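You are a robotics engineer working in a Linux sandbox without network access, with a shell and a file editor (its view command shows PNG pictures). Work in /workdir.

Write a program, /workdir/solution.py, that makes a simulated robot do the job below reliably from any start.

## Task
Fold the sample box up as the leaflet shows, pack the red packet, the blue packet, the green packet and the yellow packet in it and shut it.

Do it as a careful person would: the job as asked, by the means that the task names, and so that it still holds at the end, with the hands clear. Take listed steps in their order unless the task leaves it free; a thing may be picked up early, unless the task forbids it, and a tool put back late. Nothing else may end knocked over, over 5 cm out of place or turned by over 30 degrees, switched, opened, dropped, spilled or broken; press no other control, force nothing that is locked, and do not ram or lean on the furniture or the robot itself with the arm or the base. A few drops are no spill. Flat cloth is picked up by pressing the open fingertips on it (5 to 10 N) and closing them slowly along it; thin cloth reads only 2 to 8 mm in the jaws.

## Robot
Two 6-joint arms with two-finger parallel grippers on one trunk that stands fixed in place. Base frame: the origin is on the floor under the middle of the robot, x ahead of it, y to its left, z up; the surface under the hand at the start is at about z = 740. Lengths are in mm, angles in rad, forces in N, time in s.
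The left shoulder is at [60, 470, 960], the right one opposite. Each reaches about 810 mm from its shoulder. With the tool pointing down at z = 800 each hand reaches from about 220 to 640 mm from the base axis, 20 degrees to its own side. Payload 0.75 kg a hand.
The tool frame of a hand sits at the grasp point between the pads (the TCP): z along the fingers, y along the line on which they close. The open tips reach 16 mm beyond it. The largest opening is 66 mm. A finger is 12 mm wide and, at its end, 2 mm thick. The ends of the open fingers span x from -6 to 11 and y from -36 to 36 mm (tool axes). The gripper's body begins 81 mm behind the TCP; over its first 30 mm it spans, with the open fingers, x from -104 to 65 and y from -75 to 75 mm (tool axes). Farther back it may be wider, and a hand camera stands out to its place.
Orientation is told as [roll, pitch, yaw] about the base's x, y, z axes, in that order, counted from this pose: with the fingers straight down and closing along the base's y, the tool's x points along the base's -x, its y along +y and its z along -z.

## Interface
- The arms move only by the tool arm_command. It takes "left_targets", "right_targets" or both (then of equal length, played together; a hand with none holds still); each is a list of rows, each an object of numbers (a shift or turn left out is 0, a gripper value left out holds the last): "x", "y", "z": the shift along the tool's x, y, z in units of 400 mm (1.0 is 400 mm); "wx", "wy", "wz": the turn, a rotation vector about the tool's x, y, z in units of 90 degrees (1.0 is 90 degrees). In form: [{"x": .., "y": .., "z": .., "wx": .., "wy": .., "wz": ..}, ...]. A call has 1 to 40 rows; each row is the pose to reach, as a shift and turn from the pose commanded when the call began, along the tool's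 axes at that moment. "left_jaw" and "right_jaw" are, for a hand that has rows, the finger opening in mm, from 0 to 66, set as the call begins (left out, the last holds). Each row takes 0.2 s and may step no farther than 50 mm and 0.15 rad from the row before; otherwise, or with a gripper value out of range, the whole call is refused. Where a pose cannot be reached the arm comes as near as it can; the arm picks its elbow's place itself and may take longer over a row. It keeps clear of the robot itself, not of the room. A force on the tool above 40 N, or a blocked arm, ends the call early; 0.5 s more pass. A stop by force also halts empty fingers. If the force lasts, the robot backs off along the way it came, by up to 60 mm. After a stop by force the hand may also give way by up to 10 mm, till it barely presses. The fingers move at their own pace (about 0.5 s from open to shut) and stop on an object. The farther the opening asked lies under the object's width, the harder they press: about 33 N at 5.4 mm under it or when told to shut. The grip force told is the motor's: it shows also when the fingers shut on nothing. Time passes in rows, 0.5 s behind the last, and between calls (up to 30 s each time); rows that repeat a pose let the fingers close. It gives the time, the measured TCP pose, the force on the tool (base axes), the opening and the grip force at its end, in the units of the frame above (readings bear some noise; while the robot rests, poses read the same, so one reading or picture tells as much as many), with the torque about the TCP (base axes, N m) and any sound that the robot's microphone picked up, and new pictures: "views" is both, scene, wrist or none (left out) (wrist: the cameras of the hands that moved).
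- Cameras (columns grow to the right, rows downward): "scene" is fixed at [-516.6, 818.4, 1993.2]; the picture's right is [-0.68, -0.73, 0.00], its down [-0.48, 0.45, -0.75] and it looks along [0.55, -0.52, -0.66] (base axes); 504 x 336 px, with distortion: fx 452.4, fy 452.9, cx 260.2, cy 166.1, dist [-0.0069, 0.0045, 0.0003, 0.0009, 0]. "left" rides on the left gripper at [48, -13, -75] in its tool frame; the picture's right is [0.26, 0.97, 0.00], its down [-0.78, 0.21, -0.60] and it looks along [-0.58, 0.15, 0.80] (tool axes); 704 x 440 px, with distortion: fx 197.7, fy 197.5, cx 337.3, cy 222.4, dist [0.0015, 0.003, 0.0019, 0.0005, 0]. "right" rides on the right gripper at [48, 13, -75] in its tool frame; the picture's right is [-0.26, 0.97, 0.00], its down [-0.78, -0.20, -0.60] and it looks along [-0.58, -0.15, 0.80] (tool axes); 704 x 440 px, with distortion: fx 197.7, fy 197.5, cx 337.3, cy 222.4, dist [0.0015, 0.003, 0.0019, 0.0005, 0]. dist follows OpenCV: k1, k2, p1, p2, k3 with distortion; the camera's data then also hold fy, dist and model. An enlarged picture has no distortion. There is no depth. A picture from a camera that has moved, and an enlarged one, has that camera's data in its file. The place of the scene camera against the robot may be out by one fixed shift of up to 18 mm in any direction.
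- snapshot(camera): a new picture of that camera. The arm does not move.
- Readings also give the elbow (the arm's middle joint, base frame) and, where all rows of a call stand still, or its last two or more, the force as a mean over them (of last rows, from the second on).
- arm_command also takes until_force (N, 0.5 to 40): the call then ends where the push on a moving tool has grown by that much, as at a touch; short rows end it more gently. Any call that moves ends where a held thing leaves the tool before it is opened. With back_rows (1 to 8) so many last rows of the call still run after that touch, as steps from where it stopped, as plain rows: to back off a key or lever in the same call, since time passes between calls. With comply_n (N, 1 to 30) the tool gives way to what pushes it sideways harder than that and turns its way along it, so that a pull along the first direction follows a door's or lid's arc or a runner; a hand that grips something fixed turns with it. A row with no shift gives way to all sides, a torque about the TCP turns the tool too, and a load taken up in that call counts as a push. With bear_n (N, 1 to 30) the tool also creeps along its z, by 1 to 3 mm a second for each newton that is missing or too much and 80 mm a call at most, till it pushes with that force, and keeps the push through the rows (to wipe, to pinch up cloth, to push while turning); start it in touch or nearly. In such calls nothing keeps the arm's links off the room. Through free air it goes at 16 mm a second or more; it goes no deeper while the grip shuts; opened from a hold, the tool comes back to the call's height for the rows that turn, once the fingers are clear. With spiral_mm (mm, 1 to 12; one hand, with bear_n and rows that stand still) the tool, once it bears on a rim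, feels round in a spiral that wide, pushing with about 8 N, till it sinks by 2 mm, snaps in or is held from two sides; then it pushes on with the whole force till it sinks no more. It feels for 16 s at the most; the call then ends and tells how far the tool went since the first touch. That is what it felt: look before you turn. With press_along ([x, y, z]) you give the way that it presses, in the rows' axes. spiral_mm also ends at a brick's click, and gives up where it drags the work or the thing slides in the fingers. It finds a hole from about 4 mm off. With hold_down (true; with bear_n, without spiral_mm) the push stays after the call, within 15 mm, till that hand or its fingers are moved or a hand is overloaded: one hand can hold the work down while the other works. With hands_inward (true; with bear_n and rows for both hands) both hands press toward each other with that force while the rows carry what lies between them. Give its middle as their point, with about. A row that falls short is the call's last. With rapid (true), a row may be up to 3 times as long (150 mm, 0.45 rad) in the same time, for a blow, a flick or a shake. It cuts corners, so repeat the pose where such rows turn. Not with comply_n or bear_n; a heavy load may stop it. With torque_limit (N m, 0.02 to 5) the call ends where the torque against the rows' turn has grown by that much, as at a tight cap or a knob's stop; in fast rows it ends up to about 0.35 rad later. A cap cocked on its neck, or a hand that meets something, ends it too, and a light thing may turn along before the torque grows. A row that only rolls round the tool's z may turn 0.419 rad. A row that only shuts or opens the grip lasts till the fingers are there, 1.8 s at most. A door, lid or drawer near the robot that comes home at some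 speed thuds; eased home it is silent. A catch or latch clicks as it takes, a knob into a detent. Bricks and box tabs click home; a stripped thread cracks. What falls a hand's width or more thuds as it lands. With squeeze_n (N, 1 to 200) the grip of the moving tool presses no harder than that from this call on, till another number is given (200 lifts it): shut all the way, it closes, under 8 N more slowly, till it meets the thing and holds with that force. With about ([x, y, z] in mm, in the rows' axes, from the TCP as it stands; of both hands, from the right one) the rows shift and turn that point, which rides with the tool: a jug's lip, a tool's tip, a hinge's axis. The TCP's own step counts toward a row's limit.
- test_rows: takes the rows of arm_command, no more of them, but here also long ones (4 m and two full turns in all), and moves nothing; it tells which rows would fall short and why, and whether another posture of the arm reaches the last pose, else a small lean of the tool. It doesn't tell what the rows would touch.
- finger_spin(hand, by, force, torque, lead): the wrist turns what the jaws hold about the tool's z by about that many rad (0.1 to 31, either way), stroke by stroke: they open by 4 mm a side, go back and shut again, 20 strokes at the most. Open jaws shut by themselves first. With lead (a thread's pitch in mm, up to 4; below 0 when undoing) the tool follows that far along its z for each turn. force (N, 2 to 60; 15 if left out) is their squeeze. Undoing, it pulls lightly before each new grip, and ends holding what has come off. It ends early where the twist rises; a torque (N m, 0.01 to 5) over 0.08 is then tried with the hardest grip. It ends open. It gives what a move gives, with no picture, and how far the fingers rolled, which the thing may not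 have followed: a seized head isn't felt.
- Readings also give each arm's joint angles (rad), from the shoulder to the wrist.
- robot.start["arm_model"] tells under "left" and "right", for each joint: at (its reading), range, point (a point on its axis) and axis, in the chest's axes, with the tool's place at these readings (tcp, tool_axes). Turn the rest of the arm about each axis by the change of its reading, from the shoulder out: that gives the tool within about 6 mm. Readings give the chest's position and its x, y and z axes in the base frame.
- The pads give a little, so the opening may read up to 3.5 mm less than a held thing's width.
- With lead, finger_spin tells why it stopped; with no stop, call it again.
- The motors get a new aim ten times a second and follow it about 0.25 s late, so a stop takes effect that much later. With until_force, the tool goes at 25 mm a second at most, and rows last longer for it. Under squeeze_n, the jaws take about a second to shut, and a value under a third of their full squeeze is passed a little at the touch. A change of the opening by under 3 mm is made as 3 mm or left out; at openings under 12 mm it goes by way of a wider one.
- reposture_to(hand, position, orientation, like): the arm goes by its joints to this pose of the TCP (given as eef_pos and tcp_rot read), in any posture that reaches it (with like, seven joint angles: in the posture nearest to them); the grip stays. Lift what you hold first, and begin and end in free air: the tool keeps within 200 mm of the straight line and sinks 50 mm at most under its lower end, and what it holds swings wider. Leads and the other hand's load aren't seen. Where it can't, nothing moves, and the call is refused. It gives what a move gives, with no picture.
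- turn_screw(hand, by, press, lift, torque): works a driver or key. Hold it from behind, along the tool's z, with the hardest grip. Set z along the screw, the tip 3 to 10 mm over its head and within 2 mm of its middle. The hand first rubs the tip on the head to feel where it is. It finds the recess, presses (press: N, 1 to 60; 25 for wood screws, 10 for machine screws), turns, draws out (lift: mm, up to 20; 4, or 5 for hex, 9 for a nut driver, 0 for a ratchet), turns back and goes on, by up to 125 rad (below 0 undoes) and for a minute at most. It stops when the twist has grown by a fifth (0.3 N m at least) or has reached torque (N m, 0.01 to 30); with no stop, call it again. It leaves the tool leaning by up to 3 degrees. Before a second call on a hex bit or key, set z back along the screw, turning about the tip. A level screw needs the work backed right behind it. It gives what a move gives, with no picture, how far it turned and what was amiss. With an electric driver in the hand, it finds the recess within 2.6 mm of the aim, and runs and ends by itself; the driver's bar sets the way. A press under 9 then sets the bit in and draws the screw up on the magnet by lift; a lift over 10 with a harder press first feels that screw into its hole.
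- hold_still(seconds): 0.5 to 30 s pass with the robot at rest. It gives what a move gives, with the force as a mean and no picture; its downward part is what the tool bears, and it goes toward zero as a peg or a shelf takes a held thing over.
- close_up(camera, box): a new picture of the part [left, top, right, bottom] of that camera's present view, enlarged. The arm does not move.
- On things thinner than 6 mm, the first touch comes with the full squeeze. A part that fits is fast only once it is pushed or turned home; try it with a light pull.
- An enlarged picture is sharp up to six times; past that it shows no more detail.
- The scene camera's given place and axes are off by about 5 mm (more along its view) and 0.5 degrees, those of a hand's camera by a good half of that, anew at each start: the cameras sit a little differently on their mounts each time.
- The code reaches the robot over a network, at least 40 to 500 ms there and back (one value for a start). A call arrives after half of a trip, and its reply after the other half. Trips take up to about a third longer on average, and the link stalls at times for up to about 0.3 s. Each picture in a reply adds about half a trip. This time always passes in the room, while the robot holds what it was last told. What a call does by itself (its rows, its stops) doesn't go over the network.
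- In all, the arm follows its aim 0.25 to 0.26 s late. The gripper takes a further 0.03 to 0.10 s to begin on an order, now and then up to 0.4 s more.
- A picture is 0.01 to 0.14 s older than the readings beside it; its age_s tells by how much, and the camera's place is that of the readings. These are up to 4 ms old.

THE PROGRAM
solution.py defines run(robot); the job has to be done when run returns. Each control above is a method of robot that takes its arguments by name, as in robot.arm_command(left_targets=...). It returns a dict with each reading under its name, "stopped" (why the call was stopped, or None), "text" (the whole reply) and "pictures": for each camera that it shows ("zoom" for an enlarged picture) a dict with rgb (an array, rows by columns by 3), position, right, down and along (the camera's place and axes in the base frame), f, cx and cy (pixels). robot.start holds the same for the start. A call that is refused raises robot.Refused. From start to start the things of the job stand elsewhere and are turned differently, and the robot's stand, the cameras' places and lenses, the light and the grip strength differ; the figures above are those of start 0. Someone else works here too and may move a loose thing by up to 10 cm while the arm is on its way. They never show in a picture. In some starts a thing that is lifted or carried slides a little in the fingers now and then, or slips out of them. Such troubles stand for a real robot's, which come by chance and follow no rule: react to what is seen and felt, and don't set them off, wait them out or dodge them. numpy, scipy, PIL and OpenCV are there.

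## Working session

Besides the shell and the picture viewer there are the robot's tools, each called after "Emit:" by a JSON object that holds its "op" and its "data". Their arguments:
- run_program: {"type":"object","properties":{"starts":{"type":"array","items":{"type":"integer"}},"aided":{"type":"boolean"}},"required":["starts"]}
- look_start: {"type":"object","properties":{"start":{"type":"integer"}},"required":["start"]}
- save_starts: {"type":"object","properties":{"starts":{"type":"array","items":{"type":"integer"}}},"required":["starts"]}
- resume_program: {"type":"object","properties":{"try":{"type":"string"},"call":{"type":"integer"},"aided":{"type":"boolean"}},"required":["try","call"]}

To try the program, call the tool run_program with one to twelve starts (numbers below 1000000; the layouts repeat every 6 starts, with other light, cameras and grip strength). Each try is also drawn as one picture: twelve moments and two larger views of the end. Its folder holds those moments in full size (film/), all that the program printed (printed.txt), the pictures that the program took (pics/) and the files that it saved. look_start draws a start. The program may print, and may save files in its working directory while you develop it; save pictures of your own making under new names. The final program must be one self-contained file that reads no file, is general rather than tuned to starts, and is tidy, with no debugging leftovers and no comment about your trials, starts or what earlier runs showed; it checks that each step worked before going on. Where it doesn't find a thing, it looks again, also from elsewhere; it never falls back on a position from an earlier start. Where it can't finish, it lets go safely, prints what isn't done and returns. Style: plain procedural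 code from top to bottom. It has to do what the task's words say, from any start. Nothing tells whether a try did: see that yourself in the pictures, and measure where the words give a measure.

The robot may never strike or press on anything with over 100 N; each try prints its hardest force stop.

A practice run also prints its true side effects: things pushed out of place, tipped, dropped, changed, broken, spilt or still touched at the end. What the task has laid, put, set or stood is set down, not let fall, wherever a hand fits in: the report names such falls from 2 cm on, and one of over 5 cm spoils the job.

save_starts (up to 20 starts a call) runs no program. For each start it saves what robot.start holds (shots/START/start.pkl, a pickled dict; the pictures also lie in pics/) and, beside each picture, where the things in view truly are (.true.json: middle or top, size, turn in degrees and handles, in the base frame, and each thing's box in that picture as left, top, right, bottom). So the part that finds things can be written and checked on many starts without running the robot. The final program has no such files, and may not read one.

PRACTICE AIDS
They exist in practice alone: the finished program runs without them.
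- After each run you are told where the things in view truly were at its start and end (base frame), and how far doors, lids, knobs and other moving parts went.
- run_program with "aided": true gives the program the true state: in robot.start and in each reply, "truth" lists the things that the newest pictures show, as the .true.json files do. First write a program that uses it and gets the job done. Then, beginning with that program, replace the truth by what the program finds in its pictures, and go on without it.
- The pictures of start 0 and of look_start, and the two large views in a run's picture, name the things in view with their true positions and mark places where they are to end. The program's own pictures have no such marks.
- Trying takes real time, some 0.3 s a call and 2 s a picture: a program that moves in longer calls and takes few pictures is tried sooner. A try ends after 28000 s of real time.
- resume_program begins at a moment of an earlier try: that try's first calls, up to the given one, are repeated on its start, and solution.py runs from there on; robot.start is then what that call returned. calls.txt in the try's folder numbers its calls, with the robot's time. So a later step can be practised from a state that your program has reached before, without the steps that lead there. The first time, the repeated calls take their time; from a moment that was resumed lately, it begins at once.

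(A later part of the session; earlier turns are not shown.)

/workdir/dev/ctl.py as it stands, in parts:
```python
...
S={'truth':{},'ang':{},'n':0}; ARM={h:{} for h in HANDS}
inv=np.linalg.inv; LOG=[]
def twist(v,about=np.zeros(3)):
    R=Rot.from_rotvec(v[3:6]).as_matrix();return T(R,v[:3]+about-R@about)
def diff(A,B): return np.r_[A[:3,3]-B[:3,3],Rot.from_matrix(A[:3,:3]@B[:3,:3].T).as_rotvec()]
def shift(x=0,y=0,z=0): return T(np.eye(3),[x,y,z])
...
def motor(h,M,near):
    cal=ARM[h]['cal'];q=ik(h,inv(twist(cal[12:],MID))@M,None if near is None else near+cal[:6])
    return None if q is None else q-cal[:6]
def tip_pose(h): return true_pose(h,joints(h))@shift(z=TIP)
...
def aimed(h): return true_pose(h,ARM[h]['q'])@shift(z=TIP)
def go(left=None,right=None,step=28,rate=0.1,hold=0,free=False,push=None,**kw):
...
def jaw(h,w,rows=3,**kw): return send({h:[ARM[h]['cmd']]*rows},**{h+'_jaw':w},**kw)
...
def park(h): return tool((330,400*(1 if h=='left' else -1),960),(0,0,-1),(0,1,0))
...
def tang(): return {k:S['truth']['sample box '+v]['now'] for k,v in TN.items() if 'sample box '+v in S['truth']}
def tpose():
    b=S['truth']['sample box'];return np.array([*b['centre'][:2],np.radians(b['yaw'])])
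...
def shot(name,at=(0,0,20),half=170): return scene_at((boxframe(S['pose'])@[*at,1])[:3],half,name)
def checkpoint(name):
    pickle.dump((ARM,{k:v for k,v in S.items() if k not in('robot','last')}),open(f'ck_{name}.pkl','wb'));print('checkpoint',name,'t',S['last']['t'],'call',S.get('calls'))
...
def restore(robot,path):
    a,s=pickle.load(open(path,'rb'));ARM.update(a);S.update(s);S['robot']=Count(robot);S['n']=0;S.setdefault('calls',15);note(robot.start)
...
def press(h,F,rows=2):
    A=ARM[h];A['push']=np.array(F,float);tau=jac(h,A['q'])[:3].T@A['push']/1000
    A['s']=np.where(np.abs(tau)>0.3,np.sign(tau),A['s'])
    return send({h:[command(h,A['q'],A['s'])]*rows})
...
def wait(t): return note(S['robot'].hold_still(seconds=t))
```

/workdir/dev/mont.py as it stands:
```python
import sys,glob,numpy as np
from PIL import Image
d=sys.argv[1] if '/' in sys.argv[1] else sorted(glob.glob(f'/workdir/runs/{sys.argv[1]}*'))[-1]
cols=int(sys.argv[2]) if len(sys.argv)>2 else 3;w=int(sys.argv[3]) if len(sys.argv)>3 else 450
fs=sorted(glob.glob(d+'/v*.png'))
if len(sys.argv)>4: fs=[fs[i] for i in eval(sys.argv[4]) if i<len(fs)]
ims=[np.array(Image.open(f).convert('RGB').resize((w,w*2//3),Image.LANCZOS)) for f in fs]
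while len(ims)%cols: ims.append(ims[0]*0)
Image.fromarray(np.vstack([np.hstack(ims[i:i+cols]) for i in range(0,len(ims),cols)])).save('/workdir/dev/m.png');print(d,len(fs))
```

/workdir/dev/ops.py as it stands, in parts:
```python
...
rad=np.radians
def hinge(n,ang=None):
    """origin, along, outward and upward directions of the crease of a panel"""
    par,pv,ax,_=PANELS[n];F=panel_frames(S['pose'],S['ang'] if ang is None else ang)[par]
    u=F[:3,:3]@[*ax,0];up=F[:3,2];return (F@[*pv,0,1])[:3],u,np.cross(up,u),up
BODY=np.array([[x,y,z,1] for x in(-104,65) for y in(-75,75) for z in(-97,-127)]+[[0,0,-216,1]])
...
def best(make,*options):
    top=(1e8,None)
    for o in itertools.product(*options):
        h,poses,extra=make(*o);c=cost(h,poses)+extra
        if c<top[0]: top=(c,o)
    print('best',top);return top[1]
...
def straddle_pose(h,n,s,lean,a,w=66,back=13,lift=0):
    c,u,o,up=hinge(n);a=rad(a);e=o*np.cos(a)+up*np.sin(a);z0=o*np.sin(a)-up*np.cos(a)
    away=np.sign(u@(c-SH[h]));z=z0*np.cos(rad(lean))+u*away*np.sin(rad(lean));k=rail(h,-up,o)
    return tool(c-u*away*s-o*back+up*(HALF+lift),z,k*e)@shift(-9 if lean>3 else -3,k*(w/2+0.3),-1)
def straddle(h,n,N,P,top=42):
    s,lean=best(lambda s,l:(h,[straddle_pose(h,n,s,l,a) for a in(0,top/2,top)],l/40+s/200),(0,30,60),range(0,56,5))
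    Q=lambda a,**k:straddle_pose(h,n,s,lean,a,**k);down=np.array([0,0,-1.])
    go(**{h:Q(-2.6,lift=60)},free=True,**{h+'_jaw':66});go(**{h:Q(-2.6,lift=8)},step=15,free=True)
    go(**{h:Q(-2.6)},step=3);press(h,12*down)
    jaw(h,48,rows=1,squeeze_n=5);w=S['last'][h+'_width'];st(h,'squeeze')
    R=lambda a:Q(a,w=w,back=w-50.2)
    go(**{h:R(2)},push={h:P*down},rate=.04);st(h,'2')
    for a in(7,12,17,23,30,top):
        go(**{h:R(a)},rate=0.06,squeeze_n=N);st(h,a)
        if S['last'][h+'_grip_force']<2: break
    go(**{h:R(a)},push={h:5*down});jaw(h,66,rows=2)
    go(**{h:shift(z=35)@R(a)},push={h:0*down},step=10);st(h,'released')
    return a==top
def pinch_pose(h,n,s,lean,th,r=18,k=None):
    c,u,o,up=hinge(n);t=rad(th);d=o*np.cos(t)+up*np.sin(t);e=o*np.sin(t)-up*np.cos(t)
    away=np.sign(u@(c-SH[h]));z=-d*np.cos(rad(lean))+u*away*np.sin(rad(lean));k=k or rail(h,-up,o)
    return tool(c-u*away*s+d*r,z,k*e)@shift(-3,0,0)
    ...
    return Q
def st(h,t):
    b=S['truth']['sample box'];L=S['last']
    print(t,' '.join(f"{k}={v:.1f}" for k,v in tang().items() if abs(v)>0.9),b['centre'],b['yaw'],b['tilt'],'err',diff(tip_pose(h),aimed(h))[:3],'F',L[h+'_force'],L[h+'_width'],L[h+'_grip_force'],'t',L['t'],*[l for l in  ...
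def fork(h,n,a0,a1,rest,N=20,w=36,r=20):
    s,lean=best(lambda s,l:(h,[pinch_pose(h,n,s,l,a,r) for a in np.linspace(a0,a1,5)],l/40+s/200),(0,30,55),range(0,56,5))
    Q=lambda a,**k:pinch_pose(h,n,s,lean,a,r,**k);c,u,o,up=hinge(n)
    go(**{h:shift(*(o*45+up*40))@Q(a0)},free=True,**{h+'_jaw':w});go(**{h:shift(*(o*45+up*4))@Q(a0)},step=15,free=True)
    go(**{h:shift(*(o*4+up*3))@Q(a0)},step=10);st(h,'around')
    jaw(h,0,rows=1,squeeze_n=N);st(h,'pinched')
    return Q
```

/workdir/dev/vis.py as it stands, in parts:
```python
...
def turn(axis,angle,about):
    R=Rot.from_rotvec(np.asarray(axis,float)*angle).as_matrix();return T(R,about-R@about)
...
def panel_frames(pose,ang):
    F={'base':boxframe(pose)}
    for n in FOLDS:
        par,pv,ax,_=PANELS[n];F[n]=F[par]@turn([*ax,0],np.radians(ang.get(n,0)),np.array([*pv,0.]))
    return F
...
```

View /workdir/runs/027_start2/film.png

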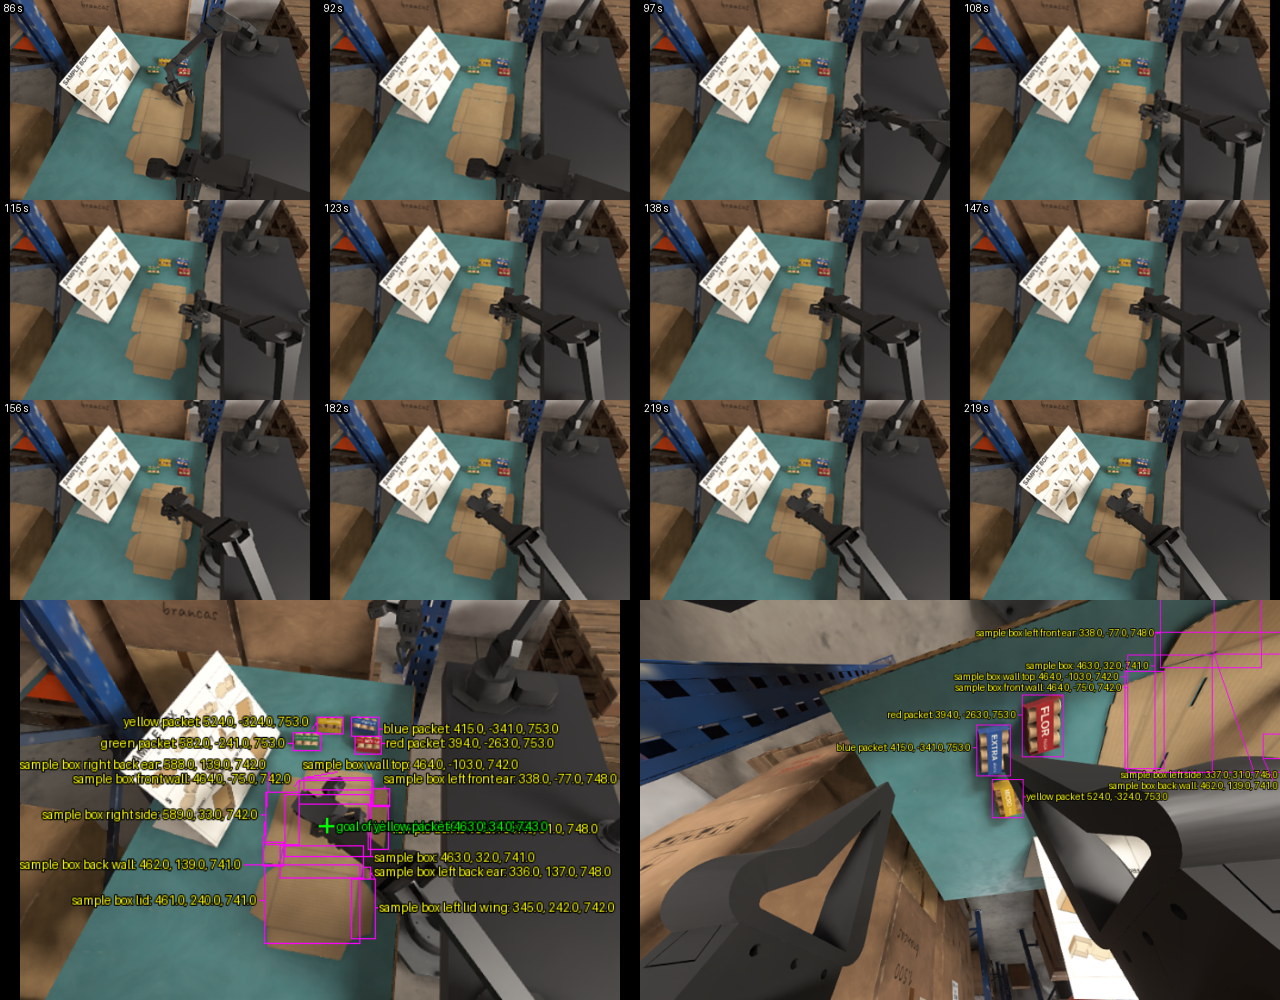

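```bash
cd /workdir; cat >> dev/ops.py <<'E'
FLAP={'side':50.,'wing':42.,'tuck':41.5}
def grab_geometry(L,th,al,gap=6):
    """depth, offset, opening and contact width for taking a flap at th with the finger plane at al"""
    d=rad(al-th);a=rad(al);edge=L*np.sin(d)+1.5*np.cos(d)
    t=max(18*np.cos(d),(1.5+(edge+gap+2)*np.cos(a))/np.sin(a));face=t*np.tan(d)-1.5/np.cos(d)
    return t,(edge+face)/2,edge-face
def grab_pose(h,n,s,lean,al,t,b,k=None):
    c,u,o,up=hinge(n);a=rad(al);e=o*np.sin(a)-up*np.cos(a)
    return shift(*(e*b))@pinch_pose(h,n,s,lean,al,t,k)
def grab(h,n,th,al,al1,N=14):
    L=FLAP[n[:4]];t,b,w=grab_geometry(L,th,al);print('grab',t,b,w)
    s,lean=best(lambda s,l:(h,[grab_pose(h,n,s,l,a,t,b) for a in np.linspace(al,al1,5)],l/40+s/200),(0,30,55),range(0,56,5))
    Q=lambda a,dt=0,db=0:grab_pose(h,n,s,lean,a,t+dt,b+db);c,u,o,up=hinge(n)
    go(**{h:shift(z=20)@Q(al,45,6)},free=True,**{h+'_jaw':min(66,w+30)});go(**{h:Q(al,25,7)},step=15,free=True)
    go(**{h:Q(al,3,6)},step=8);jaw(h,w+14,rows=1);go(**{h:Q(al)},step=5);st(h,'around')
    jaw(h,max(0,w-12),rows=1,squeeze_n=N);st(h,'grabbed')
    return Q
E
cat > solution.py <<'E'
import sys; sys.path.insert(0,'/workdir/dev')
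from ops import *
def run(robot):
    restore(robot,'/workdir/runs/025_start2/ck_straddled.pkl')
    h='left';n='side-';go(right=park('right'),free=True)
    Q=grab(h,n,19.6,70,125);shot('pinched',(-100,0,20),130)
    p=70
    for a in(85,100,112,125):
        go(**{h:[Q(x) for x in np.linspace(p,a,3)]},rate=.1,push={h:np.array([0,0,-3.])});st(h,f'at {a}');p=a
    wait(5);st(h,'held');shot('bent',(-100,0,20),130)
    jaw(h,66);st(h,'open');go(**{h:shift(z=30)@Q(a,40)},push={h:np.zeros(3)});st(h,'away');wait(5);st(h,'5s')
    S['pose']=tpose();checkpoint('half');th=tang()[n]
    s,lean=55,5
    Q=lambda a,r=20:pinch_pose(h,n,s,lean,a,r);p=max(th,70)
    go(**{h:Q(p,80)},free=True,left_jaw=50);go(**{h:Q(p)},step=12,free=True)
    for a,t in((90,0),(90,10),(110,0),(130,0),(130,10)):
        jaw(h,0,rows=1,squeeze_n=20);go(**{h:[Q(x) for x in np.linspace(p,a,5)]},rate=.1,hold=1,push={h:np.array([0,0,-3.])});st(h,f'at {a}');p=a
        if t: wait(t);st(h,'held')
        jaw(h,60);st(h,'open');wait(4);st(h,'4s')
    wait(30);st(h,'30s');checkpoint('up')
E
```

```text
(no output)
```

Emit:
{"op": "resume_program", "data": {"try": "runs/025_start2", "call": 30, "aided": true}}

```text
start 2: the program ran to its end; ended at 242 s after 43 calls; force stops 0; side effects: sample box left side is still touched; picture: runs/028_start2/film.png
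truly, at the start (base frame, mm): sample box middle [459.0, 32.0, 741.0], turned 0.0 degrees; red packet middle [394.0, -263.0, 753.0], turned 4.0 degrees; sample box inside top [459.0, 34.0, 743.0], turned 0.0 degrees; blue packet middle [415.0, -341.0, 753.0], turned -5.0 degrees; green packet middle [582.0, -241.0, 753.0], turned 7.0 degrees; yellow packet middle [524.0, -324.0, 753.0], turned 4.0 degrees; sample box left side middle [333.0, 32.0, 741.0], turned to 0.0 degrees (shut 90.0, open 0.0); sample box left front ear middle [333.0, -76.0, 741.0], turned to -0.0 degrees (shut 90.0, open 0.0); sample box left back ear middle [333.0, 138.0, 741.0], turned to 0.0 degrees (shut 90.0, open 0.0); sample box front wall middle [460.0, -75.0, 741.0], turned to -0.0 degrees (shut 90.0, open 0.0); sample box wall top middle [460.0, -103.0, 741.0], turned to -0.0 degrees (shut 90.0, open 0.0); sample box back wall middle [459.0, 139.0, 741.0], turned to -0.0 degrees (shut 90.0, open 0.0); sample box inner wall middle [460.0, -131.0, 741.0], turned to -0.0 degrees (shut 90.0, open 0.0); sample box right side middle [586.0, 32.0, 741.0], turned to 0.0 degrees (shut 90.0, open 0.0); sample box left lid wing middle [343.0, 243.0, 741.0], turned to 0.0 degrees (shut 90.0, open 0.0); sample box right front ear middle [586.0, -75.0, 741.0], turned to -0.0 degrees (shut 90.0, open 0.0)
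truly, at the end (base frame, mm): sample box middle [523.0, 30.0, 741.0], turned 0.0 degrees; red packet middle [394.0, -263.0, 753.0], turned 4.0 degrees; sample box inside top [523.0, 31.0, 743.0], turned 0.0 degrees; blue packet middle [415.0, -341.0, 753.0], turned -5.0 degrees; green packet middle [582.0, -241.0, 753.0], turned 7.0 degrees; yellow packet middle [524.0, -324.0, 753.0], turned 4.0 degrees; sample box left side middle [400.0, 30.0, 754.0], turned to 29.5 degrees (shut 90.0, open 0.0); sample box left back ear middle [400.0, 136.0, 754.0], turned to -0.0 degrees (shut 90.0, open 0.0); sample box back wall middle [523.0, 136.0, 742.0], turned to 0.0 degrees (shut 90.0, open 0.0); sample box left front ear middle [400.0, -78.0, 754.0], turned to -0.0 degrees (shut 90.0, open 0.0); sample box left lid wing middle [407.0, 241.0, 742.0], turned to 0.4 degrees (shut 90.0, open 0.0); sample box lid middle [524.0, 238.0, 742.0], turned to -0.0 degrees (shut 90.0, open 0.0); sample box front wall middle [523.0, -77.0, 742.0], turned to 0.0 degrees (shut 90.0, open 0.0); sample box wall top middle [523.0, -106.0, 742.0], turned to 0.0 degrees (shut 90.0, open 0.0); sample box inner wall middle [523.0, -133.0, 742.0], turned to 0.0 degrees (shut 90.0, open 0.0); sample box right side middle [650.0, 29.0, 742.0], turned to 0.0 degrees (shut 90.0, open 0.0)
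truly, parts that move: sample box left side turns from 90 (shut) to 0 (open) degrees: 0 at the start, 0 to 84.9 on the way, 29.5 at the end; sample box left front ear turns from 90 (shut) to 0 (open) degrees: -0 at the start, -0 to -0 on the way, -0 at the end; sample box left back ear turns from 90 (shut) to 0 (open) degrees: 0 at the start, 0 to 0 on the way, -0 at the end; sample box front wall turns from 90 (shut) to 0 (open) degrees: -0 at the start, -0 to -0 on the way, 0 at the end; sample box wall top turns from 90 (shut) to 0 (open) degrees: -0 at the start, -0 to -0 on the way, 0 at the end; sample box back wall turns from 90 (shut) to 0 (open) degrees: -0 at the start, -0 to -0 on the way, 0 at the end; sample box inner wall turns from 90 (shut) to 0 (open) degrees: -0 at the start, -0 to -0 on the way, 0 at the end; sample box right side turns from 90 (shut) to 0 (open) degrees: 0 at the start, 0 to 0.1 on the way, 0 at the end
3.7, 3.2] 16.1 13.9 t 109.8
at 125 side-=78.5 [459.0, 33.0, 741.0] 0.0 0 err [ 2.8 -0.9  1. ] F [-4.8, 5.0, 4.7] 14.5 12.5 t 112.0
held side-=80.1 [458.0, 33.0, 741.0] 0.0 0 err [ 3.5 -0.9  1.3] F [-2.9, 2.8, 4.3] 14.0 13.8 t 117.8
open side-=45.1 [469.0, 34.0, 742.0] 0.0 0 err [ 3.9 -0.7  1.3] F [1.1, -1.5, -0.4] 66.0 0.0 t 120.8
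away side-=45.1 [469.0, 34.0, 742.0] 0.0 0 err [-0.   1.3 -3.5] F [-6.6, 4.9, -0.8] 66.0 0.1 t 122.2
5s side-=45.1 [469.0, 34.0, 742.0] 0.0 0 err [ 0.8  1.1 -2.6] F [-4.6, 3.5, -0.5] 66.0 0.1 t 127.9
checkpoint half t 127.9 call 48
at 90 side-=84.9 [480.0, 32.0, 741.0] -1.0 0 err [ 9.2 -1.   5.3] F [-0.5, 3.4, 6.6] 2.3 23.9 t 136.5
open side-=47.2 [490.0, 32.0, 742.0] 0.0 0 err [ 9.3 -1.2  5.4] F [-0.6, 0.0, -0.4] 60.5 0.0 t 139.1
4s side-=47.2 [490.0, 32.0, 742.0] 0.0 0 err [ 9.4 -1.2  5.5] F [0.3, -0.3, -0.1] 60.5 0.1 t 143.9
at 90 side-=51.8 [507.0, 34.0, 741.0] 1.0 0 err [11.9 -1.6  7.4] F [1.2, -0.4, 4.7] 10.1 16.8 t 148.0
held side-=54.3 [507.0, 34.0, 741.0] 1.0 0 err [12.7 -2.1  8.8] F [0.3, -0.4, 4.5] 9.2 19.1 t 158.7
open side-=47.2 [507.0, 34.0, 742.0] 1.0 0 err [12.8 -1.3  9.4] F [-1.7, 2.0, 1.3] 60.0 0.1 t 161.0
4s side-=47.2 [507.0, 34.0, 742.0] 1.0 0 err [13.  -1.7  9.6] F [-1.0, 2.0, 0.4] 60.0 0.0 t 165.7
STOP stopped in row 6 (left hand): the held thing left the tool; the commanded pose is now the measured one []
at 110 side-=21.0 [519.0, 33.0, 742.0] 1.0 0 err [0. 0. 0.] F [-0.9, 1.5, 0.9] 0.0 0.2 t 170.4
open side-=25.2 [518.0, 33.0, 741.0] 1.0 0 err [-0.6 -0.3  0.5] F [-1.8, 2.4, 1.4] 60.3 0.1 t 172.1
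4s side-=27.1 [518.0, 33.0, 741.0] 1.0 0 err [-0.2 -0.3  0.8] F [-2.3, 1.6, 2.2] 60.3 0.1 t 176.9
at 130 side-=35.1 [520.0, 32.0, 742.0] 1.0 0 err [ 4.4 -5.2 10.3] F [-8.9, 6.6, 1.8] 0.0 18.6 t 182.0
open side-=20.1 [524.0, 30.0, 741.0] 0.0 0 err [ 4.2 -6.4 11.3] F [1.9, -2.1, 2.7] 59.3 0.0 t 184.6
4s side-=21.5 [524.0, 30.0, 741.0] 0.0 0 err [ 4.4 -6.5 11.7] F [2.1, -1.5, 1.2] 59.3 0.1 t 189.3
at 130 side-=34.0 [522.0, 30.0, 742.0] 0.0 0 err [ 4.7 -5.2 13.2] F [-7.6, 6.4, 1.8] 0.0 19.3 t 193.6
held side-=34.0 [522.0, 30.0, 742.0] 0.0 0 err [ 5.2 -5.6 13.5] F [-4.1, 3.6, 0.8] 0.0 18.7 t 204.4
open side-=24.5 [523.0, 30.0, 741.0] 0.0 0 err [ 4.8 -6.2 12.1] F [5.9, -5.3, 1.0] 59.8 0.1 t 206.7
4s side-=25.1 [523.0, 30.0, 741.0] 0.0 0 err [ 4.9 -6.3 12.3] F [5.4, -3.8, 1.6] 60.0 0.0 t 211.5
30s side-=29.5 [523.0, 30.0, 741.0] 0.0 0 err [ 5.  -6.2 13.2] F [1.0, -1.2, 0.2] 60.3 0.1 t 242.2
checkpoint up t 242.2 call 73
```

```bash
cd /workdir; cut -c1-150 $(ls -d runs/* | tail -1)/printed.txt | head -16; python3 dev/mont.py $(ls runs | tail -1) 2 500
```

```text
grab 18.87822784507285 29.974216888284097 19.0151624702568
best (0.275, (55, 0))
around side-=19.6 [459.0, 32.0, 742.0] 0.0 0 err [ 0.5 -1.9 -0.8] F [-2.8, 4.0, 1.7] 32.9 0.1 t 101.4
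grabbed side-=19.8 [460.0, 32.0, 741.0] 0.0 0 err [ 1.5 -3.1 -0.1] F [-3.0, 2.1, 5.6] 17.0 13.3 t 103.0
at 85 side-=36.1 [460.0, 32.0, 741.0] 0.0 0 err [ 1.8 -2.1  0.8] F [-2.8, 2.7, 5.7] 16.1 14.0 t 106.2
at 100 side-=50.8 [459.0, 33.0, 741.0] 0.0 0 err [ 1.1 -1.2  0.6] F [-3.6, 3.5, 2.5] 16.1 14.3 t 108.0
at 112 side-=62.8 [459.0, 33.0, 741.0] 0.0 0 err [ 1.4 -1.4  0.4] F [-4.5, 3.7, 3.2] 16.1 13.9 t 109.8
at 125 side-=78.5 [459.0, 33.0, 741.0] 0.0 0 err [ 2.8 -0.9  1. ] F [-4.8, 5.0, 4.7] 14.5 12.5 t 112.0
held side-=80.1 [458.0, 33.0, 741.0] 0.0 0 err [ 3.5 -0.9  1.3] F [-2.9, 2.8, 4.3] 14.0 13.8 t 117.8
open side-=45.1 [469.0, 34.0, 742.0] 0.0 0 err [ 3.9 -0.7  1.3] F [1.1, -1.5, -0.4] 66.0 0.0 t 120.8
away side-=45.1 [469.0, 34.0, 742.0] 0.0 0 err [-0.   1.3 -3.5] F [-6.6, 4.9, -0.8] 66.0 0.1 t 122.2
5s side-=45.1 [469.0, 34.0, 742.0] 0.0 0 err [ 0.8  1.1 -2.6] F [-4.6, 3.5, -0.5] 66.0 0.1 t 127.9
checkpoint half t 127.9 call 48
at 90 side-=84.9 [480.0, 32.0, 741.0] -1.0 0 err [ 9.2 -1.   5.3] F [-0.5, 3.4, 6.6] 2.3 23.9 t 136.5
open side-=47.2 [490.0, 32.0, 742.0] 0.0 0 err [ 9.3 -1.2  5.4] F [-0.6, 0.0, -0.4] 60.5 0.0 t 139.1
4s side-=47.2 [490.0, 32.0, 742.0] 0.0 0 err [ 9.4 -1.2  5.5] F [0.3, -0.3, -0.1] 60.5 0.1 t 143.9
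/workdir/runs/028_start2 2
```

```bash
cd /workdir
cat >> dev/ops.py <<'E'
DOWN=np.array([0,0,-1.])
def carried(h,n,P,pose0):
    """tool pose for a box pose and a turn about the crease, from a grip P taken at pose0"""
    par,pv,ax,_=PANELS[n];F=panel_frames(pose0,S['ang'])[par];rel=inv(F)@P
    return lambda a,pose=None:panel_frames(S['pose'] if pose is None else pose,S['ang'])[par]@turn([*ax,0],rad(a),np.array([*pv,0.]))@rel
def pinch(h,n,th,al,top,goal=None,N=20):
    L=FLAP[n[:4]];t,b,w=grab_geometry(L,th,al);here=S['pose'];goal=here if goal is None else goal;w=abs(w)
    def plan(s,l):
        first=grab_pose(h,n,s,l,al,t,b);Q=carried(h,n,pinch_pose(h,n,s,l,al,22),here)
        return h,[first,Q(90-al)]+[Q(a-al,goal) for a in np.linspace(90,top,4)],l/40+s/200
    s,lean=best(plan,(0,30,55),range(0,56,5))
    Q=lambda dt=0,db=0:grab_pose(h,n,s,lean,al,t+dt,b+db);c,u,o,up=hinge(n)
    go(**{h:shift(z=20)@Q(55)},free=True,**{h+'_jaw':min(66,w+30)});go(**{h:Q(40)},step=15,free=True)
    go(**{h:Q()},step=8);st(h,'around')
    jaw(h,0,rows=1,squeeze_n=N);st(h,'pinched')
    P=tip_pose(h);e=P[:3,1];e=e*np.sign(e@o);p=P[:3,3];rho=-(e@(c-p))/(e@o)
    S['pose']=here+[*(o[:2]*rho),0];print('pose',S['pose'],tpose(),'r',(p[2]-c[2])/np.sin(rad(al)))
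    Q=carried(h,n,P,S['pose']);p0=S['pose'];S['pose']=goal
    go(**{h:[Q(a-al,p0) for a in np.linspace(al,90,3)]},push={h:2*DOWN});st(h,'upright')
    go(**{h:[Q(90-al,p0+(goal-p0)*f) for f in(.25,.5,.75,1)]},step=12);st(h,'dragged')
    return lambda a:Q(a-al)
def bend(h,Q,a0,a1): go(**{h:[Q(a) for a in np.linspace(a0,a1,int(abs(a1-a0)/5)+2)[1:]]},rate=.1,hold=1);st(h,f'bent {a1}')
E
cat > solution.py <<'E'
import sys; sys.path.insert(0,'/workdir/dev')
from ops import *
def run(robot):
    restore(robot,'/workdir/runs/028_start2/ck_half.pkl')
    h='left';n='side-'
    Q=pinch(h,n,45,70,140,np.array([415,110,0.]));checkpoint('pinched')
    p=90
    for a,t in((110,0),(125,0),(140,0),(140,10)):
        bend(h,Q,p,a)
        if t: wait(t);st(h,'held')
        if a==140 and not t: shot('bent',(-60,0,20),170)
        p=.69*(a-15)+3;bend(h,Q,a,p);jaw(h,20);st(h,'open');jaw(h,0,rows=1)
    jaw(h,30);go(**{h:Q(p)@shift(z=-70)},push={h:0*DOWN},step=12);st(h,'away');S['pose']=tpose();shot('up',(-60,0,20),170);checkpoint('near')
E
cat > dev/off.py <<'E'
from ops import *
import sys
def load(p):
    a,s=pickle.load(open('/workdir/runs/'+p,'rb'));ARM.update(a);S.update(s)
def why(h,poses):
    q=ARM[h]['q']
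    for P in poses:
        n=motor(h,P@shift(z=-TIP),q)
        if n is None: print('   reach');continue
        B=BODY@P.T;q=n;print('  ',np.round(n,1).tolist(),f"z{B[:,2].min()-740:.0f}",'keep' if ((B[:,0]<185)&(B[:,2]<850)).any() else '')
E
cd dev; python3 - <<'E'
from off import *
load('028_start2/ck_half.pkl');S['pose']=np.array([415,110,0.])
why('left',[pinch_pose('left','side-',55,0,a,22) for a in(70,90,110,130,140)])
why('left',[pinch_pose('left','side+',55,l,a,22) for l in (0,20,40) for a in(70,90,110,140)])
E
```

```text
   [1.1, 0.4, 2.1, -0.6, 0.6, 0.0] z88 
   [0.9, 0.5, 1.9, -0.0, 0.8, -0.7] z120 
   [0.7, 0.7, 1.6, 0.2, 1.1, -1.0] z88 
   [0.6, 0.9, 1.3, 0.4, 1.5, -1.0] z44 
   [0.6, 1.0, 1.1, 0.5, 1.7, -1.1] z21 
   reach
   [0.6, 0.9, 1.0, -0.0, 1.2, -1.0] z120 
   [0.7, 0.7, 1.5, -0.4, 0.7, -0.6] z88 
   [0.8, 0.7, 1.8, -1.7, 0.6, 0.8] z21 
   [0.4, 1.1, 0.7, -2.7, -1.5, 2.0] z62 
   [0.5, 0.8, 1.3, -2.8, -0.9, 1.8] z93 
   [0.6, 0.7, 1.7, -2.8, -0.3, 1.8] z62 
   [0.7, 0.7, 2.0, -2.7, 0.5, 1.6] z3 
   [0.3, 1.0, 1.0, -2.3, -1.2, 1.7] z29 
   [0.4, 0.8, 1.5, -2.2, -0.8, 1.3] z58 
   [0.4, 0.7, 1.8, -1.7, -0.5, 0.6] z29 
   [0.5, 0.7, 2.0, -0.5, -0.7, -0.9] z-20 
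```

Emit:
{"op": "resume_program", "data": {"try": "runs/028_start2", "call": 48, "aided": true}}

```text
start 2: the program ran to its end; ended at 193 s after 27 calls; force stops 0; side effects: none; picture: runs/029_start2/film.png
truly, at the start (base frame, mm): sample box middle [459.0, 32.0, 741.0], turned 0.0 degrees; red packet middle [394.0, -263.0, 753.0], turned 4.0 degrees; sample box inside top [459.0, 34.0, 743.0], turned 0.0 degrees; blue packet middle [415.0, -341.0, 753.0], turned -5.0 degrees; green packet middle [582.0, -241.0, 753.0], turned 7.0 degrees; yellow packet middle [524.0, -324.0, 753.0], turned 4.0 degrees; sample box left side middle [333.0, 32.0, 741.0], turned to 0.0 degrees (shut 90.0, open 0.0); sample box left front ear middle [333.0, -76.0, 741.0], turned to -0.0 degrees (shut 90.0, open 0.0); sample box left back ear middle [333.0, 138.0, 741.0], turned to 0.0 degrees (shut 90.0, open 0.0); sample box front wall middle [460.0, -75.0, 741.0], turned to -0.0 degrees (shut 90.0, open 0.0); sample box wall top middle [460.0, -103.0, 741.0], turned to -0.0 degrees (shut 90.0, open 0.0); sample box back wall middle [459.0, 139.0, 741.0], turned to -0.0 degrees (shut 90.0, open 0.0); sample box inner wall middle [460.0, -131.0, 741.0], turned to -0.0 degrees (shut 90.0, open 0.0); sample box right side middle [586.0, 32.0, 741.0], turned to 0.0 degrees (shut 90.0, open 0.0); sample box left lid wing middle [343.0, 243.0, 741.0], turned to 0.0 degrees (shut 90.0, open 0.0); sample box right front ear middle [586.0, -75.0, 741.0], turned to -0.0 degrees (shut 90.0, open 0.0)
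truly, at the end (base frame, mm): sample box middle [416.0, 109.0, 742.0], turned 0.0 degrees; red packet middle [394.0, -263.0, 753.0], turned 4.0 degrees; sample box inside top [416.0, 111.0, 743.0], turned 0.0 degrees; blue packet middle [415.0, -341.0, 753.0], turned -5.0 degrees; green packet middle [582.0, -241.0, 753.0], turned 7.0 degrees; yellow packet middle [524.0, -324.0, 753.0], turned 4.0 degrees; sample box left side middle [311.0, 109.0, 766.0], turned to 81.7 degrees (shut 90.0, open 0.0); sample box left back ear middle [310.0, 215.0, 766.0], turned to -1.1 degrees (shut 90.0, open 0.0); sample box back wall middle [416.0, 216.0, 742.0], turned to 0.0 degrees (shut 90.0, open 0.0); sample box left front ear middle [311.0, 1.0, 766.0], turned to -1.1 degrees (shut 90.0, open 0.0); sample box left lid wing middle [299.0, 320.0, 742.0], turned to 0.0 degrees (shut 90.0, open 0.0); sample box lid middle [415.0, 318.0, 742.0], turned to -0.0 degrees (shut 90.0, open 0.0); sample box front wall middle [417.0, 2.0, 742.0], turned to -0.0 degrees (shut 90.0, open 0.0); sample box wall top middle [417.0, -26.0, 741.0], turned to 0.0 degrees (shut 90.0, open 0.0); sample box right back ear middle [542.0, 216.0, 742.0], turned to 0.3 degrees (shut 90.0, open 0.0); sample box right side middle [543.0, 110.0, 742.0], turned to 0.1 degrees (shut 90.0, open 0.0)
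truly, parts that move: sample box left side turns from 90 (shut) to 0 (open) degrees: 0 at the start, 0 to 137.4 on the way, 81.7 at the end; sample box left front ear turns from 90 (shut) to 0 (open) degrees: -0 at the start, -4.1 to -0 on the way, -1.1 at the end; sample box left back ear turns from 90 (shut) to 0 (open) degrees: 0 at the start, -4.3 to 0 on the way, -1.1 at the end; sample box front wall turns from 90 (shut) to 0 (open) degrees: -0 at the start, -0 to -0 on the way, -0 at the end; sample box wall top turns from 90 (shut) to 0 (open) degrees: -0 at the start, -0 to -0 on the way, 0 at the end; sample box back wall turns from 90 (shut) to 0 (open) degrees: -0 at the start, -0 to 0.4 on the way, 0 at the end; sample box inner wall turns from 90 (shut) to 0 (open) degrees: -0 at the start, -0 to -0 on the way, 0 at the end; sample box right side turns from 90 (shut) to 0 (open) degrees: 0 at the start, 0 to 0.1 on the way, 0.1 at the end
best (np.float64(0.3191251458422201), (55, 0))
around side-=45.1 [469.0, 34.0, 742.0] 0.0 0 err [-1.3 -0.6 -0.6] F [-1.6, 4.6, 2.5] 48.3 0.1 t 133.8
pinched side-=63.5 [468.0, 33.0, 741.0] 0.0 0 err [ 9.6 -1.6  5.1] F [0.9, 3.1, 4.9] 2.5 23.9 t 136.2
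pose [465.9  34.    0. ] [468.  33.   0.] r 16.585790218721232
upright side-=86.6 [467.0, 32.0, 742.0] 0.0 0 err [ 0.9 -0.5  0.7] F [-3.0, 2.8, 2.8] 2.1 23.2 t 137.9
dragged side-=86.9 [415.0, 105.0, 742.0] -1.0 0 err [ 1.1 -2.3  0.4] F [2.7, -5.0, -0.7] 2.1 23.1 t 140.3
checkpoint pinched t 140.3 call 54
bent 110 side-=107.5 [414.0, 107.0, 741.0] -1.0 0 err [ 0.3 -0.8  0.2] F [-3.7, 3.0, 4.3] 2.1 22.8 t 142.3
bent 68.55 side-=66.9 [416.0, 111.0, 742.0] 0.0 0 err [ 0.8 -0.2  0.9] F [2.1, -2.1, -0.3] 2.1 22.8 t 145.0
open side-=55.4 [416.0, 111.0, 742.0] 0.0 0 err [-0.4 -0.4  0.3] F [0.2, -2.0, -0.9] 20.0 0.0 t 146.6
bent 125 side-=121.9 [417.0, 107.0, 742.0] 0.0 0 err [ 3.8 -1.8  2.3] F [-2.1, 2.3, 6.8] 2.1 23.9 t 151.5
bent 78.89999999999999 side-=77.1 [416.0, 109.0, 742.0] 0.0 0 err [ 1.  -0.9  2.6] F [1.9, -2.8, 2.4] 2.1 24.2 t 154.5
open side-=64.1 [416.0, 109.0, 742.0] 0.0 0 err [ 0.5 -0.6  2.6] F [1.1, 0.7, -0.5] 20.0 0.0 t 156.3
bent 140 side-=136.4 fear-=-1.5 bear-=-1.5 [418.0, 109.0, 741.0] 0.0 0 err [ 5.5 -0.7  3.3] F [-3.5, 3.6, 7.7] 2.1 24.1 t 161.4
bent 89.25 side-=87.4 fear-=-1.2 bear-=-1.2 [418.0, 109.0, 741.0] 0.0 0 err [ 2.6 -1.1  4.3] F [2.9, -2.4, 3.3] 2.1 23.7 t 165.1
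open side-=74.6 fear-=-1.2 bear-=-1.2 [418.0, 109.0, 742.0] 0.0 0 err [ 2.5 -0.9  4.3] F [-1.4, 1.4, -0.1] 20.0 0.1 t 167.0
bent 140 side-=136.7 fear-=-2.2 bear-=-2.2 [417.0, 109.0, 741.0] 0.0 0 err [ 4.5 -1.1  3.4] F [-2.6, 3.1, 8.3] 2.1 24.3 t 171.5
held side-=137.4 fear-=-4.1 bear-=-4.3 [416.0, 109.0, 741.0] 0.0 0 err [ 4.8 -1.2  3. ] F [-2.4, 2.5, 7.7] 2.1 23.8 t 182.3
bent 89.25 side-=88.1 fear-=-1.1 bear-=-1.1 [416.0, 109.0, 741.0] 0.0 0 err [ 1.  -1.1  5. ] F [0.0, -0.6, 6.5] 2.1 24.1 t 185.4
open side-=81.7 fear-=-1.1 bear-=-1.1 [416.0, 109.0, 742.0] 0.0 0 err [ 0.9 -1.   5.1] F [-1.9, 1.7, 0.7] 20.0 0.0 t 187.2
away side-=81.7 fear-=-1.1 bear-=-1.1 [416.0, 109.0, 742.0] 0.0 0 err [ 1.7  0.6 -0.1] F [-0.1, -0.6, -3.3] 29.9 0.1 t 192.1
checkpoint near t 192.1 call 75
```

```bash
cd /workdir; cut -c1-150 $(ls -d runs/* | tail -1)/printed.txt | head -8; python3 dev/mont.py $(ls runs | tail -1) 2 500
```

```text
best (np.float64(0.3191251458422201), (55, 0))
around side-=45.1 [469.0, 34.0, 742.0] 0.0 0 err [-1.3 -0.6 -0.6] F [-1.6, 4.6, 2.5] 48.3 0.1 t 133.8
pinched side-=63.5 [468.0, 33.0, 741.0] 0.0 0 err [ 9.6 -1.6  5.1] F [0.9, 3.1, 4.9] 2.5 23.9 t 136.2
pose [465.9  34.    0. ] [468.  33.   0.] r 16.585790218721232
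upright side-=86.6 [467.0, 32.0, 742.0] 0.0 0 err [ 0.9 -0.5  0.7] F [-3.0, 2.8, 2.8] 2.1 23.2 t 137.9
dragged side-=86.9 [415.0, 105.0, 742.0] -1.0 0 err [ 1.1 -2.3  0.4] F [2.7, -5.0, -0.7] 2.1 23.1 t 140.3
checkpoint pinched t 140.3 call 54
bent 110 side-=107.5 [414.0, 107.0, 741.0] -1.0 0 err [ 0.3 -0.8  0.2] F [-3.7, 3.0, 4.3] 2.1 22.8 t 142.3
/workdir/runs/029_start2 2
```

```bash
cd /workdir
python3 - <<'E'
s=open('dev/ctl.py').read()
s=s.replace("inv=np.linalg.inv; LOG=[]","inv=np.linalg.inv; LOG=[]\nimport builtins,os\nif 'runs' in os.getcwd():\n    def print(*a): builtins.print(*a,file=open('out.txt','a'))")
open('dev/ctl.py','w').write(s)
s=open('dev/ops.py').read()
a=s.index('def st(');b=s.index('def fork')
s=s[:a]+'''def st(h,t):
    b=S['truth']['sample box'];L=S['last'];old=S.get('shown',{});now=tang();S['shown']=dict(old,**{k:v for k,v in now.items() if abs(v-old.get(k,0))>0.7})
    f=lambda v:','.join(f'{x:.0f}' for x in v)
    print(t,' '.join(f"{k}={v:.0f}" for k,v in now.items() if abs(v-old.get(k,0))>0.7),'box',f([*b['centre'][:2],b['yaw']]),*([f"z{b['centre'][2]:.0f} tilt{b['tilt']}"] if b['tilt'] or b['centre'][2]>742 else []),*[f"{g[0]}: e {f(diff(tip_pose(g),aimed(g))[:3])} F {f(L[g+'_force'])} w{L[g+'_width']:.0f}/{L[g+'_grip_force']:.0f}" for g in ([h] if h in HANDS else HANDS)],f"t{L['t']:.0f}",*[l for l in L['text'].split('\\n') if 'sound' in l])
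'''+s[b:]
open('dev/ops.py','w').write(s)
E
cat > dev/o.sh <<'E'
d=$(ls -d /workdir/runs/* | tail -1); cut -c1-${1:-170} $d/out.txt
E
cat > solution.py <<'E'
import sys; sys.path.insert(0,'/workdir/dev')
from ops import *
def run(robot):
    restore(robot,'/workdir/runs/029_start2/ck_near.pkl')
    h='left';n='side+'
    go(left=shift(z=60)@aimed(h),free=True)
    straddle(h,n,14,26);S['pose']=tpose();checkpoint('far1')
    Q=grab(h,n,tang()[n],72,125)
    bend(h,Q,72,125);wait(5);st(h,'held');bend(h,Q,125,95)
    jaw(h,66);st(h,'open');go(**{h:shift(z=30)@Q(95,40)},push={h:np.zeros(3)});st(h,'away')
    S['pose']=tpose();checkpoint('far2')
    Q=pinch(h,n,tang()[n],72,135);p=90
    for a,t in((120,10),(120,20),(120,30),(135,10),(135,20)):
        jaw(h,0,rows=1);bend(h,Q,p,a);wait(t);st(h,'held')
        p=tang()[n]-45;bend(h,Q,a,p);jaw(h,24);st(h,'open')
        if tang()[n]>88: break
    jaw(h,30);go(**{h:Q(p)@shift(z=-70)},push={h:0*DOWN},step=12);st(h,'away');S['pose']=tpose();wait(30);st(h,'30s');shot('up',(0,0,20),200);checkpoint('far')
E
```

```text
(no output)
```

Emit:
{"op": "resume_program", "data": {"try": "runs/029_start2", "call": 75, "aided": true}}

```text
start 2: the program crashed; ended at 217 s after 13 calls; force stops 0; side effects: none; picture: runs/030_start2/film.png
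truly, at the start (base frame, mm): sample box middle [459.0, 32.0, 741.0], turned 0.0 degrees; red packet middle [394.0, -263.0, 753.0], turned 4.0 degrees; sample box inside top [459.0, 34.0, 743.0], turned 0.0 degrees; blue packet middle [415.0, -341.0, 753.0], turned -5.0 degrees; green packet middle [582.0, -241.0, 753.0], turned 7.0 degrees; yellow packet middle [524.0, -324.0, 753.0], turned 4.0 degrees; sample box left side middle [333.0, 32.0, 741.0], turned to 0.0 degrees (shut 90.0, open 0.0); sample box left front ear middle [333.0, -76.0, 741.0], turned to -0.0 degrees (shut 90.0, open 0.0); sample box left back ear middle [333.0, 138.0, 741.0], turned to 0.0 degrees (shut 90.0, open 0.0); sample box front wall middle [460.0, -75.0, 741.0], turned to -0.0 degrees (shut 90.0, open 0.0); sample box wall top middle [460.0, -103.0, 741.0], turned to -0.0 degrees (shut 90.0, open 0.0); sample box back wall middle [459.0, 139.0, 741.0], turned to -0.0 degrees (shut 90.0, open 0.0); sample box inner wall middle [460.0, -131.0, 741.0], turned to -0.0 degrees (shut 90.0, open 0.0); sample box right side middle [586.0, 32.0, 741.0], turned to 0.0 degrees (shut 90.0, open 0.0); sample box left lid wing middle [343.0, 243.0, 741.0], turned to 0.0 degrees (shut 90.0, open 0.0); sample box right front ear middle [586.0, -75.0, 741.0], turned to -0.0 degrees (shut 90.0, open 0.0)
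truly, at the end (base frame, mm): sample box middle [409.0, 111.0, 742.0], turned 1.0 degrees; red packet middle [394.0, -263.0, 753.0], turned 4.0 degrees; sample box inside top [409.0, 113.0, 743.0], turned 1.0 degrees; blue packet middle [415.0, -341.0, 753.0], turned -5.0 degrees; green packet middle [582.0, -241.0, 753.0], turned 7.0 degrees; yellow packet middle [524.0, -324.0, 753.0], turned 4.0 degrees; sample box right side middle [535.0, 112.0, 744.0], turned to 4.8 degrees (shut 90.0, open 0.0); sample box right back ear middle [534.0, 219.0, 744.0], turned to 0.3 degrees (shut 90.0, open 0.0); sample box right front ear middle [536.0, 5.0, 744.0], turned to 0.0 degrees (shut 90.0, open 0.0); sample box back wall middle [408.0, 218.0, 742.0], turned to -0.0 degrees (shut 90.0, open 0.0); sample box front wall middle [410.0, 4.0, 742.0], turned to 0.0 degrees (shut 90.0, open 0.0); sample box right lid wing middle [523.0, 324.0, 742.0], turned to 0.1 degrees (shut 90.0, open 0.0); sample box wall top middle [410.0, -24.0, 742.0], turned to 0.0 degrees (shut 90.0, open 0.0); sample box lid middle [407.0, 319.0, 741.0], turned to 0.0 degrees (shut 90.0, open 0.0); sample box left side middle [303.0, 110.0, 766.0], turned to 81.3 degrees (shut 90.0, open 0.0); sample box inner wall middle [410.0, -52.0, 742.0], turned to 0.0 degrees (shut 90.0, open 0.0)
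truly, parts that move: sample box left side turns from 90 (shut) to 0 (open) degrees: 0 at the start, 0 to 137.4 on the way, 81.3 at the end; sample box left front ear turns from 90 (shut) to 0 (open) degrees: -0 at the start, -4.1 to -0 on the way, -1.1 at the end; sample box left back ear turns from 90 (shut) to 0 (open) degrees: 0 at the start, -4.3 to 0 on the way, -1.1 at the end; sample box front wall turns from 90 (shut) to 0 (open) degrees: -0 at the start, -0 to -0 on the way, 0 at the end; sample box wall top turns from 90 (shut) to 0 (open) degrees: -0 at the start, -0 to -0 on the way, 0 at the end; sample box back wall turns from 90 (shut) to 0 (open) degrees: -0 at the start, -0 to 0.4 on the way, -0 at the end; sample box inner wall turns from 90 (shut) to 0 (open) degrees: -0 at the start, -0 to -0 on the way, 0 at the end; sample box right side turns from 90 (shut) to 0 (open) degrees: 0 at the start, 0 to 16.7 on the way, 4.8 at the end
Traceback (most recent call last):
  File "solution.py", line 8, in run
    Q=grab(h,n,tang()[n],72,125)
  File "/workdir/dev/ops.py", line 79, in grab
    s,lean=best(lambda s,l:(h,[grab_pose(h,n,s,l,a,t,b) for a in np.linspace(al,al1,5)],l/40+s/200),(0,30,55),range(0,56,5))
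    ^^^^^^
TypeError: cannot unpack non-iterable NoneType object
```

```bash
sh /workdir/dev/o.sh
```

```text
best (np.float64(1.3673152430611997), (30, 0))
squeeze side-=82 fear-=-1 bear-=-1 box 418,109,0 l: e -0,0,-1 F 4,-3,13 w63/6 t207
2 side+=6 box 417,109,0 l: e 0,0,-1 F 11,-8,15 w62/5 t208
7 side+=11 box 415,110,1 l: e -1,1,-1 F 11,-7,16 w60/14 t209
12 side+=17 box 415,110,1 l: e -1,2,-1 F 8,-5,16 w60/13 t211
17 side+=5 box 413,110,1 l: e -5,2,-3 F 4,-2,18 w47/0 t212
released  box 409,111,1 l: e -1,1,-0 F -0,0,-3 w66/0 t217
checkpoint far1 t 216.6 call 88
grab 19.341992835296217 44.40820080773379 4.532460302738762
best (100000000.0, None)
```

```bash
cd /workdir; python3 - <<'E'
s=open('dev/ops.py').read()
a=s.index('def straddle(');b=s.index('def pinch_pose')
s=s[:a]+'''def straddle(h,n,N,P,top=46,th=0):
    L=FLAP[n[:4]];back=63-L*np.cos(rad(th))
    s,lean=best(lambda s,l:(h,[straddle_pose(h,n,s,l,a,back=back) for a in(0,top/2,top)],l/40+s/200),(0,30,60),range(0,56,5))
    Q=lambda a,back=back,**k:straddle_pose(h,n,s,lean,a,back=back,**k);down=np.array([0,0,-1.])
    go(**{h:Q(-2.8,lift=60)},free=True,**{h+'_jaw':66});go(**{h:Q(-2.8,lift=10)},step=15,free=True)
    go(**{h:Q(-2.8)},step=3);press(h,12*down)
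    jaw(h,44,rows=1,squeeze_n=5);w=S['last'][h+'_width'];st(h,'squeeze')
    R=lambda a:Q(a,w=w,back=w-L*np.cos(rad(th)))
    go(**{h:R(1)},push={h:P*down},rate=.04);st(h,'1')
    go(**{h:R(4)},rate=.03,squeeze_n=N);st(h,'4')
    go(**{h:[R(a) for a in np.linspace(8,top,10)]},rate=0.08);st(h,'top')
    held=S['last'][h+'_grip_force']>3
    if held: wait(5);st(h,'held')
    go(**{h:[R(a) for a in np.linspace(top,top-15,4)]},push={h:10*down});jaw(h,66,rows=1)
    go(**{h:shift(z=35)@R(top-15)},push={h:0*down},step=10);st(h,'released')
    return held
'''+s[b:]
open('dev/ops.py','w').write(s)
E
cat > solution.py <<'E'
import sys; sys.path.insert(0,'/workdir/dev')
from ops import *
def run(robot):
    restore(robot,'/workdir/runs/029_start2/ck_near.pkl')
    h='left';n='side+'
    go(left=shift(z=60)@aimed(h),free=True)
    while tang().get(n,0)<15 and S['last']['t']<280: straddle(h,n,14,26,th=tang().get(n,0));S['pose']=tpose()
    checkpoint('far1')
    Q=pinch(h,n,tang()[n],78,135,np.array([400,60,0.]));p=90
    for a,t in((120,10),(120,20),(120,30),(135,10),(135,20)):
        jaw(h,0,rows=1);bend(h,Q,p,a);wait(t);st(h,'held')
        p=max(tang()[n]-40,80);bend(h,Q,a,p);jaw(h,30);st(h,'open')
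        if tang()[n]>88: break
    jaw(h,30);go(**{h:Q(p)@shift(z=-70)},push={h:0*DOWN},step=12);st(h,'away');S['pose']=tpose();wait(30);st(h,'30s');shot('up',(0,0,20),200);checkpoint('far')
E
```

```text
(no output)
```

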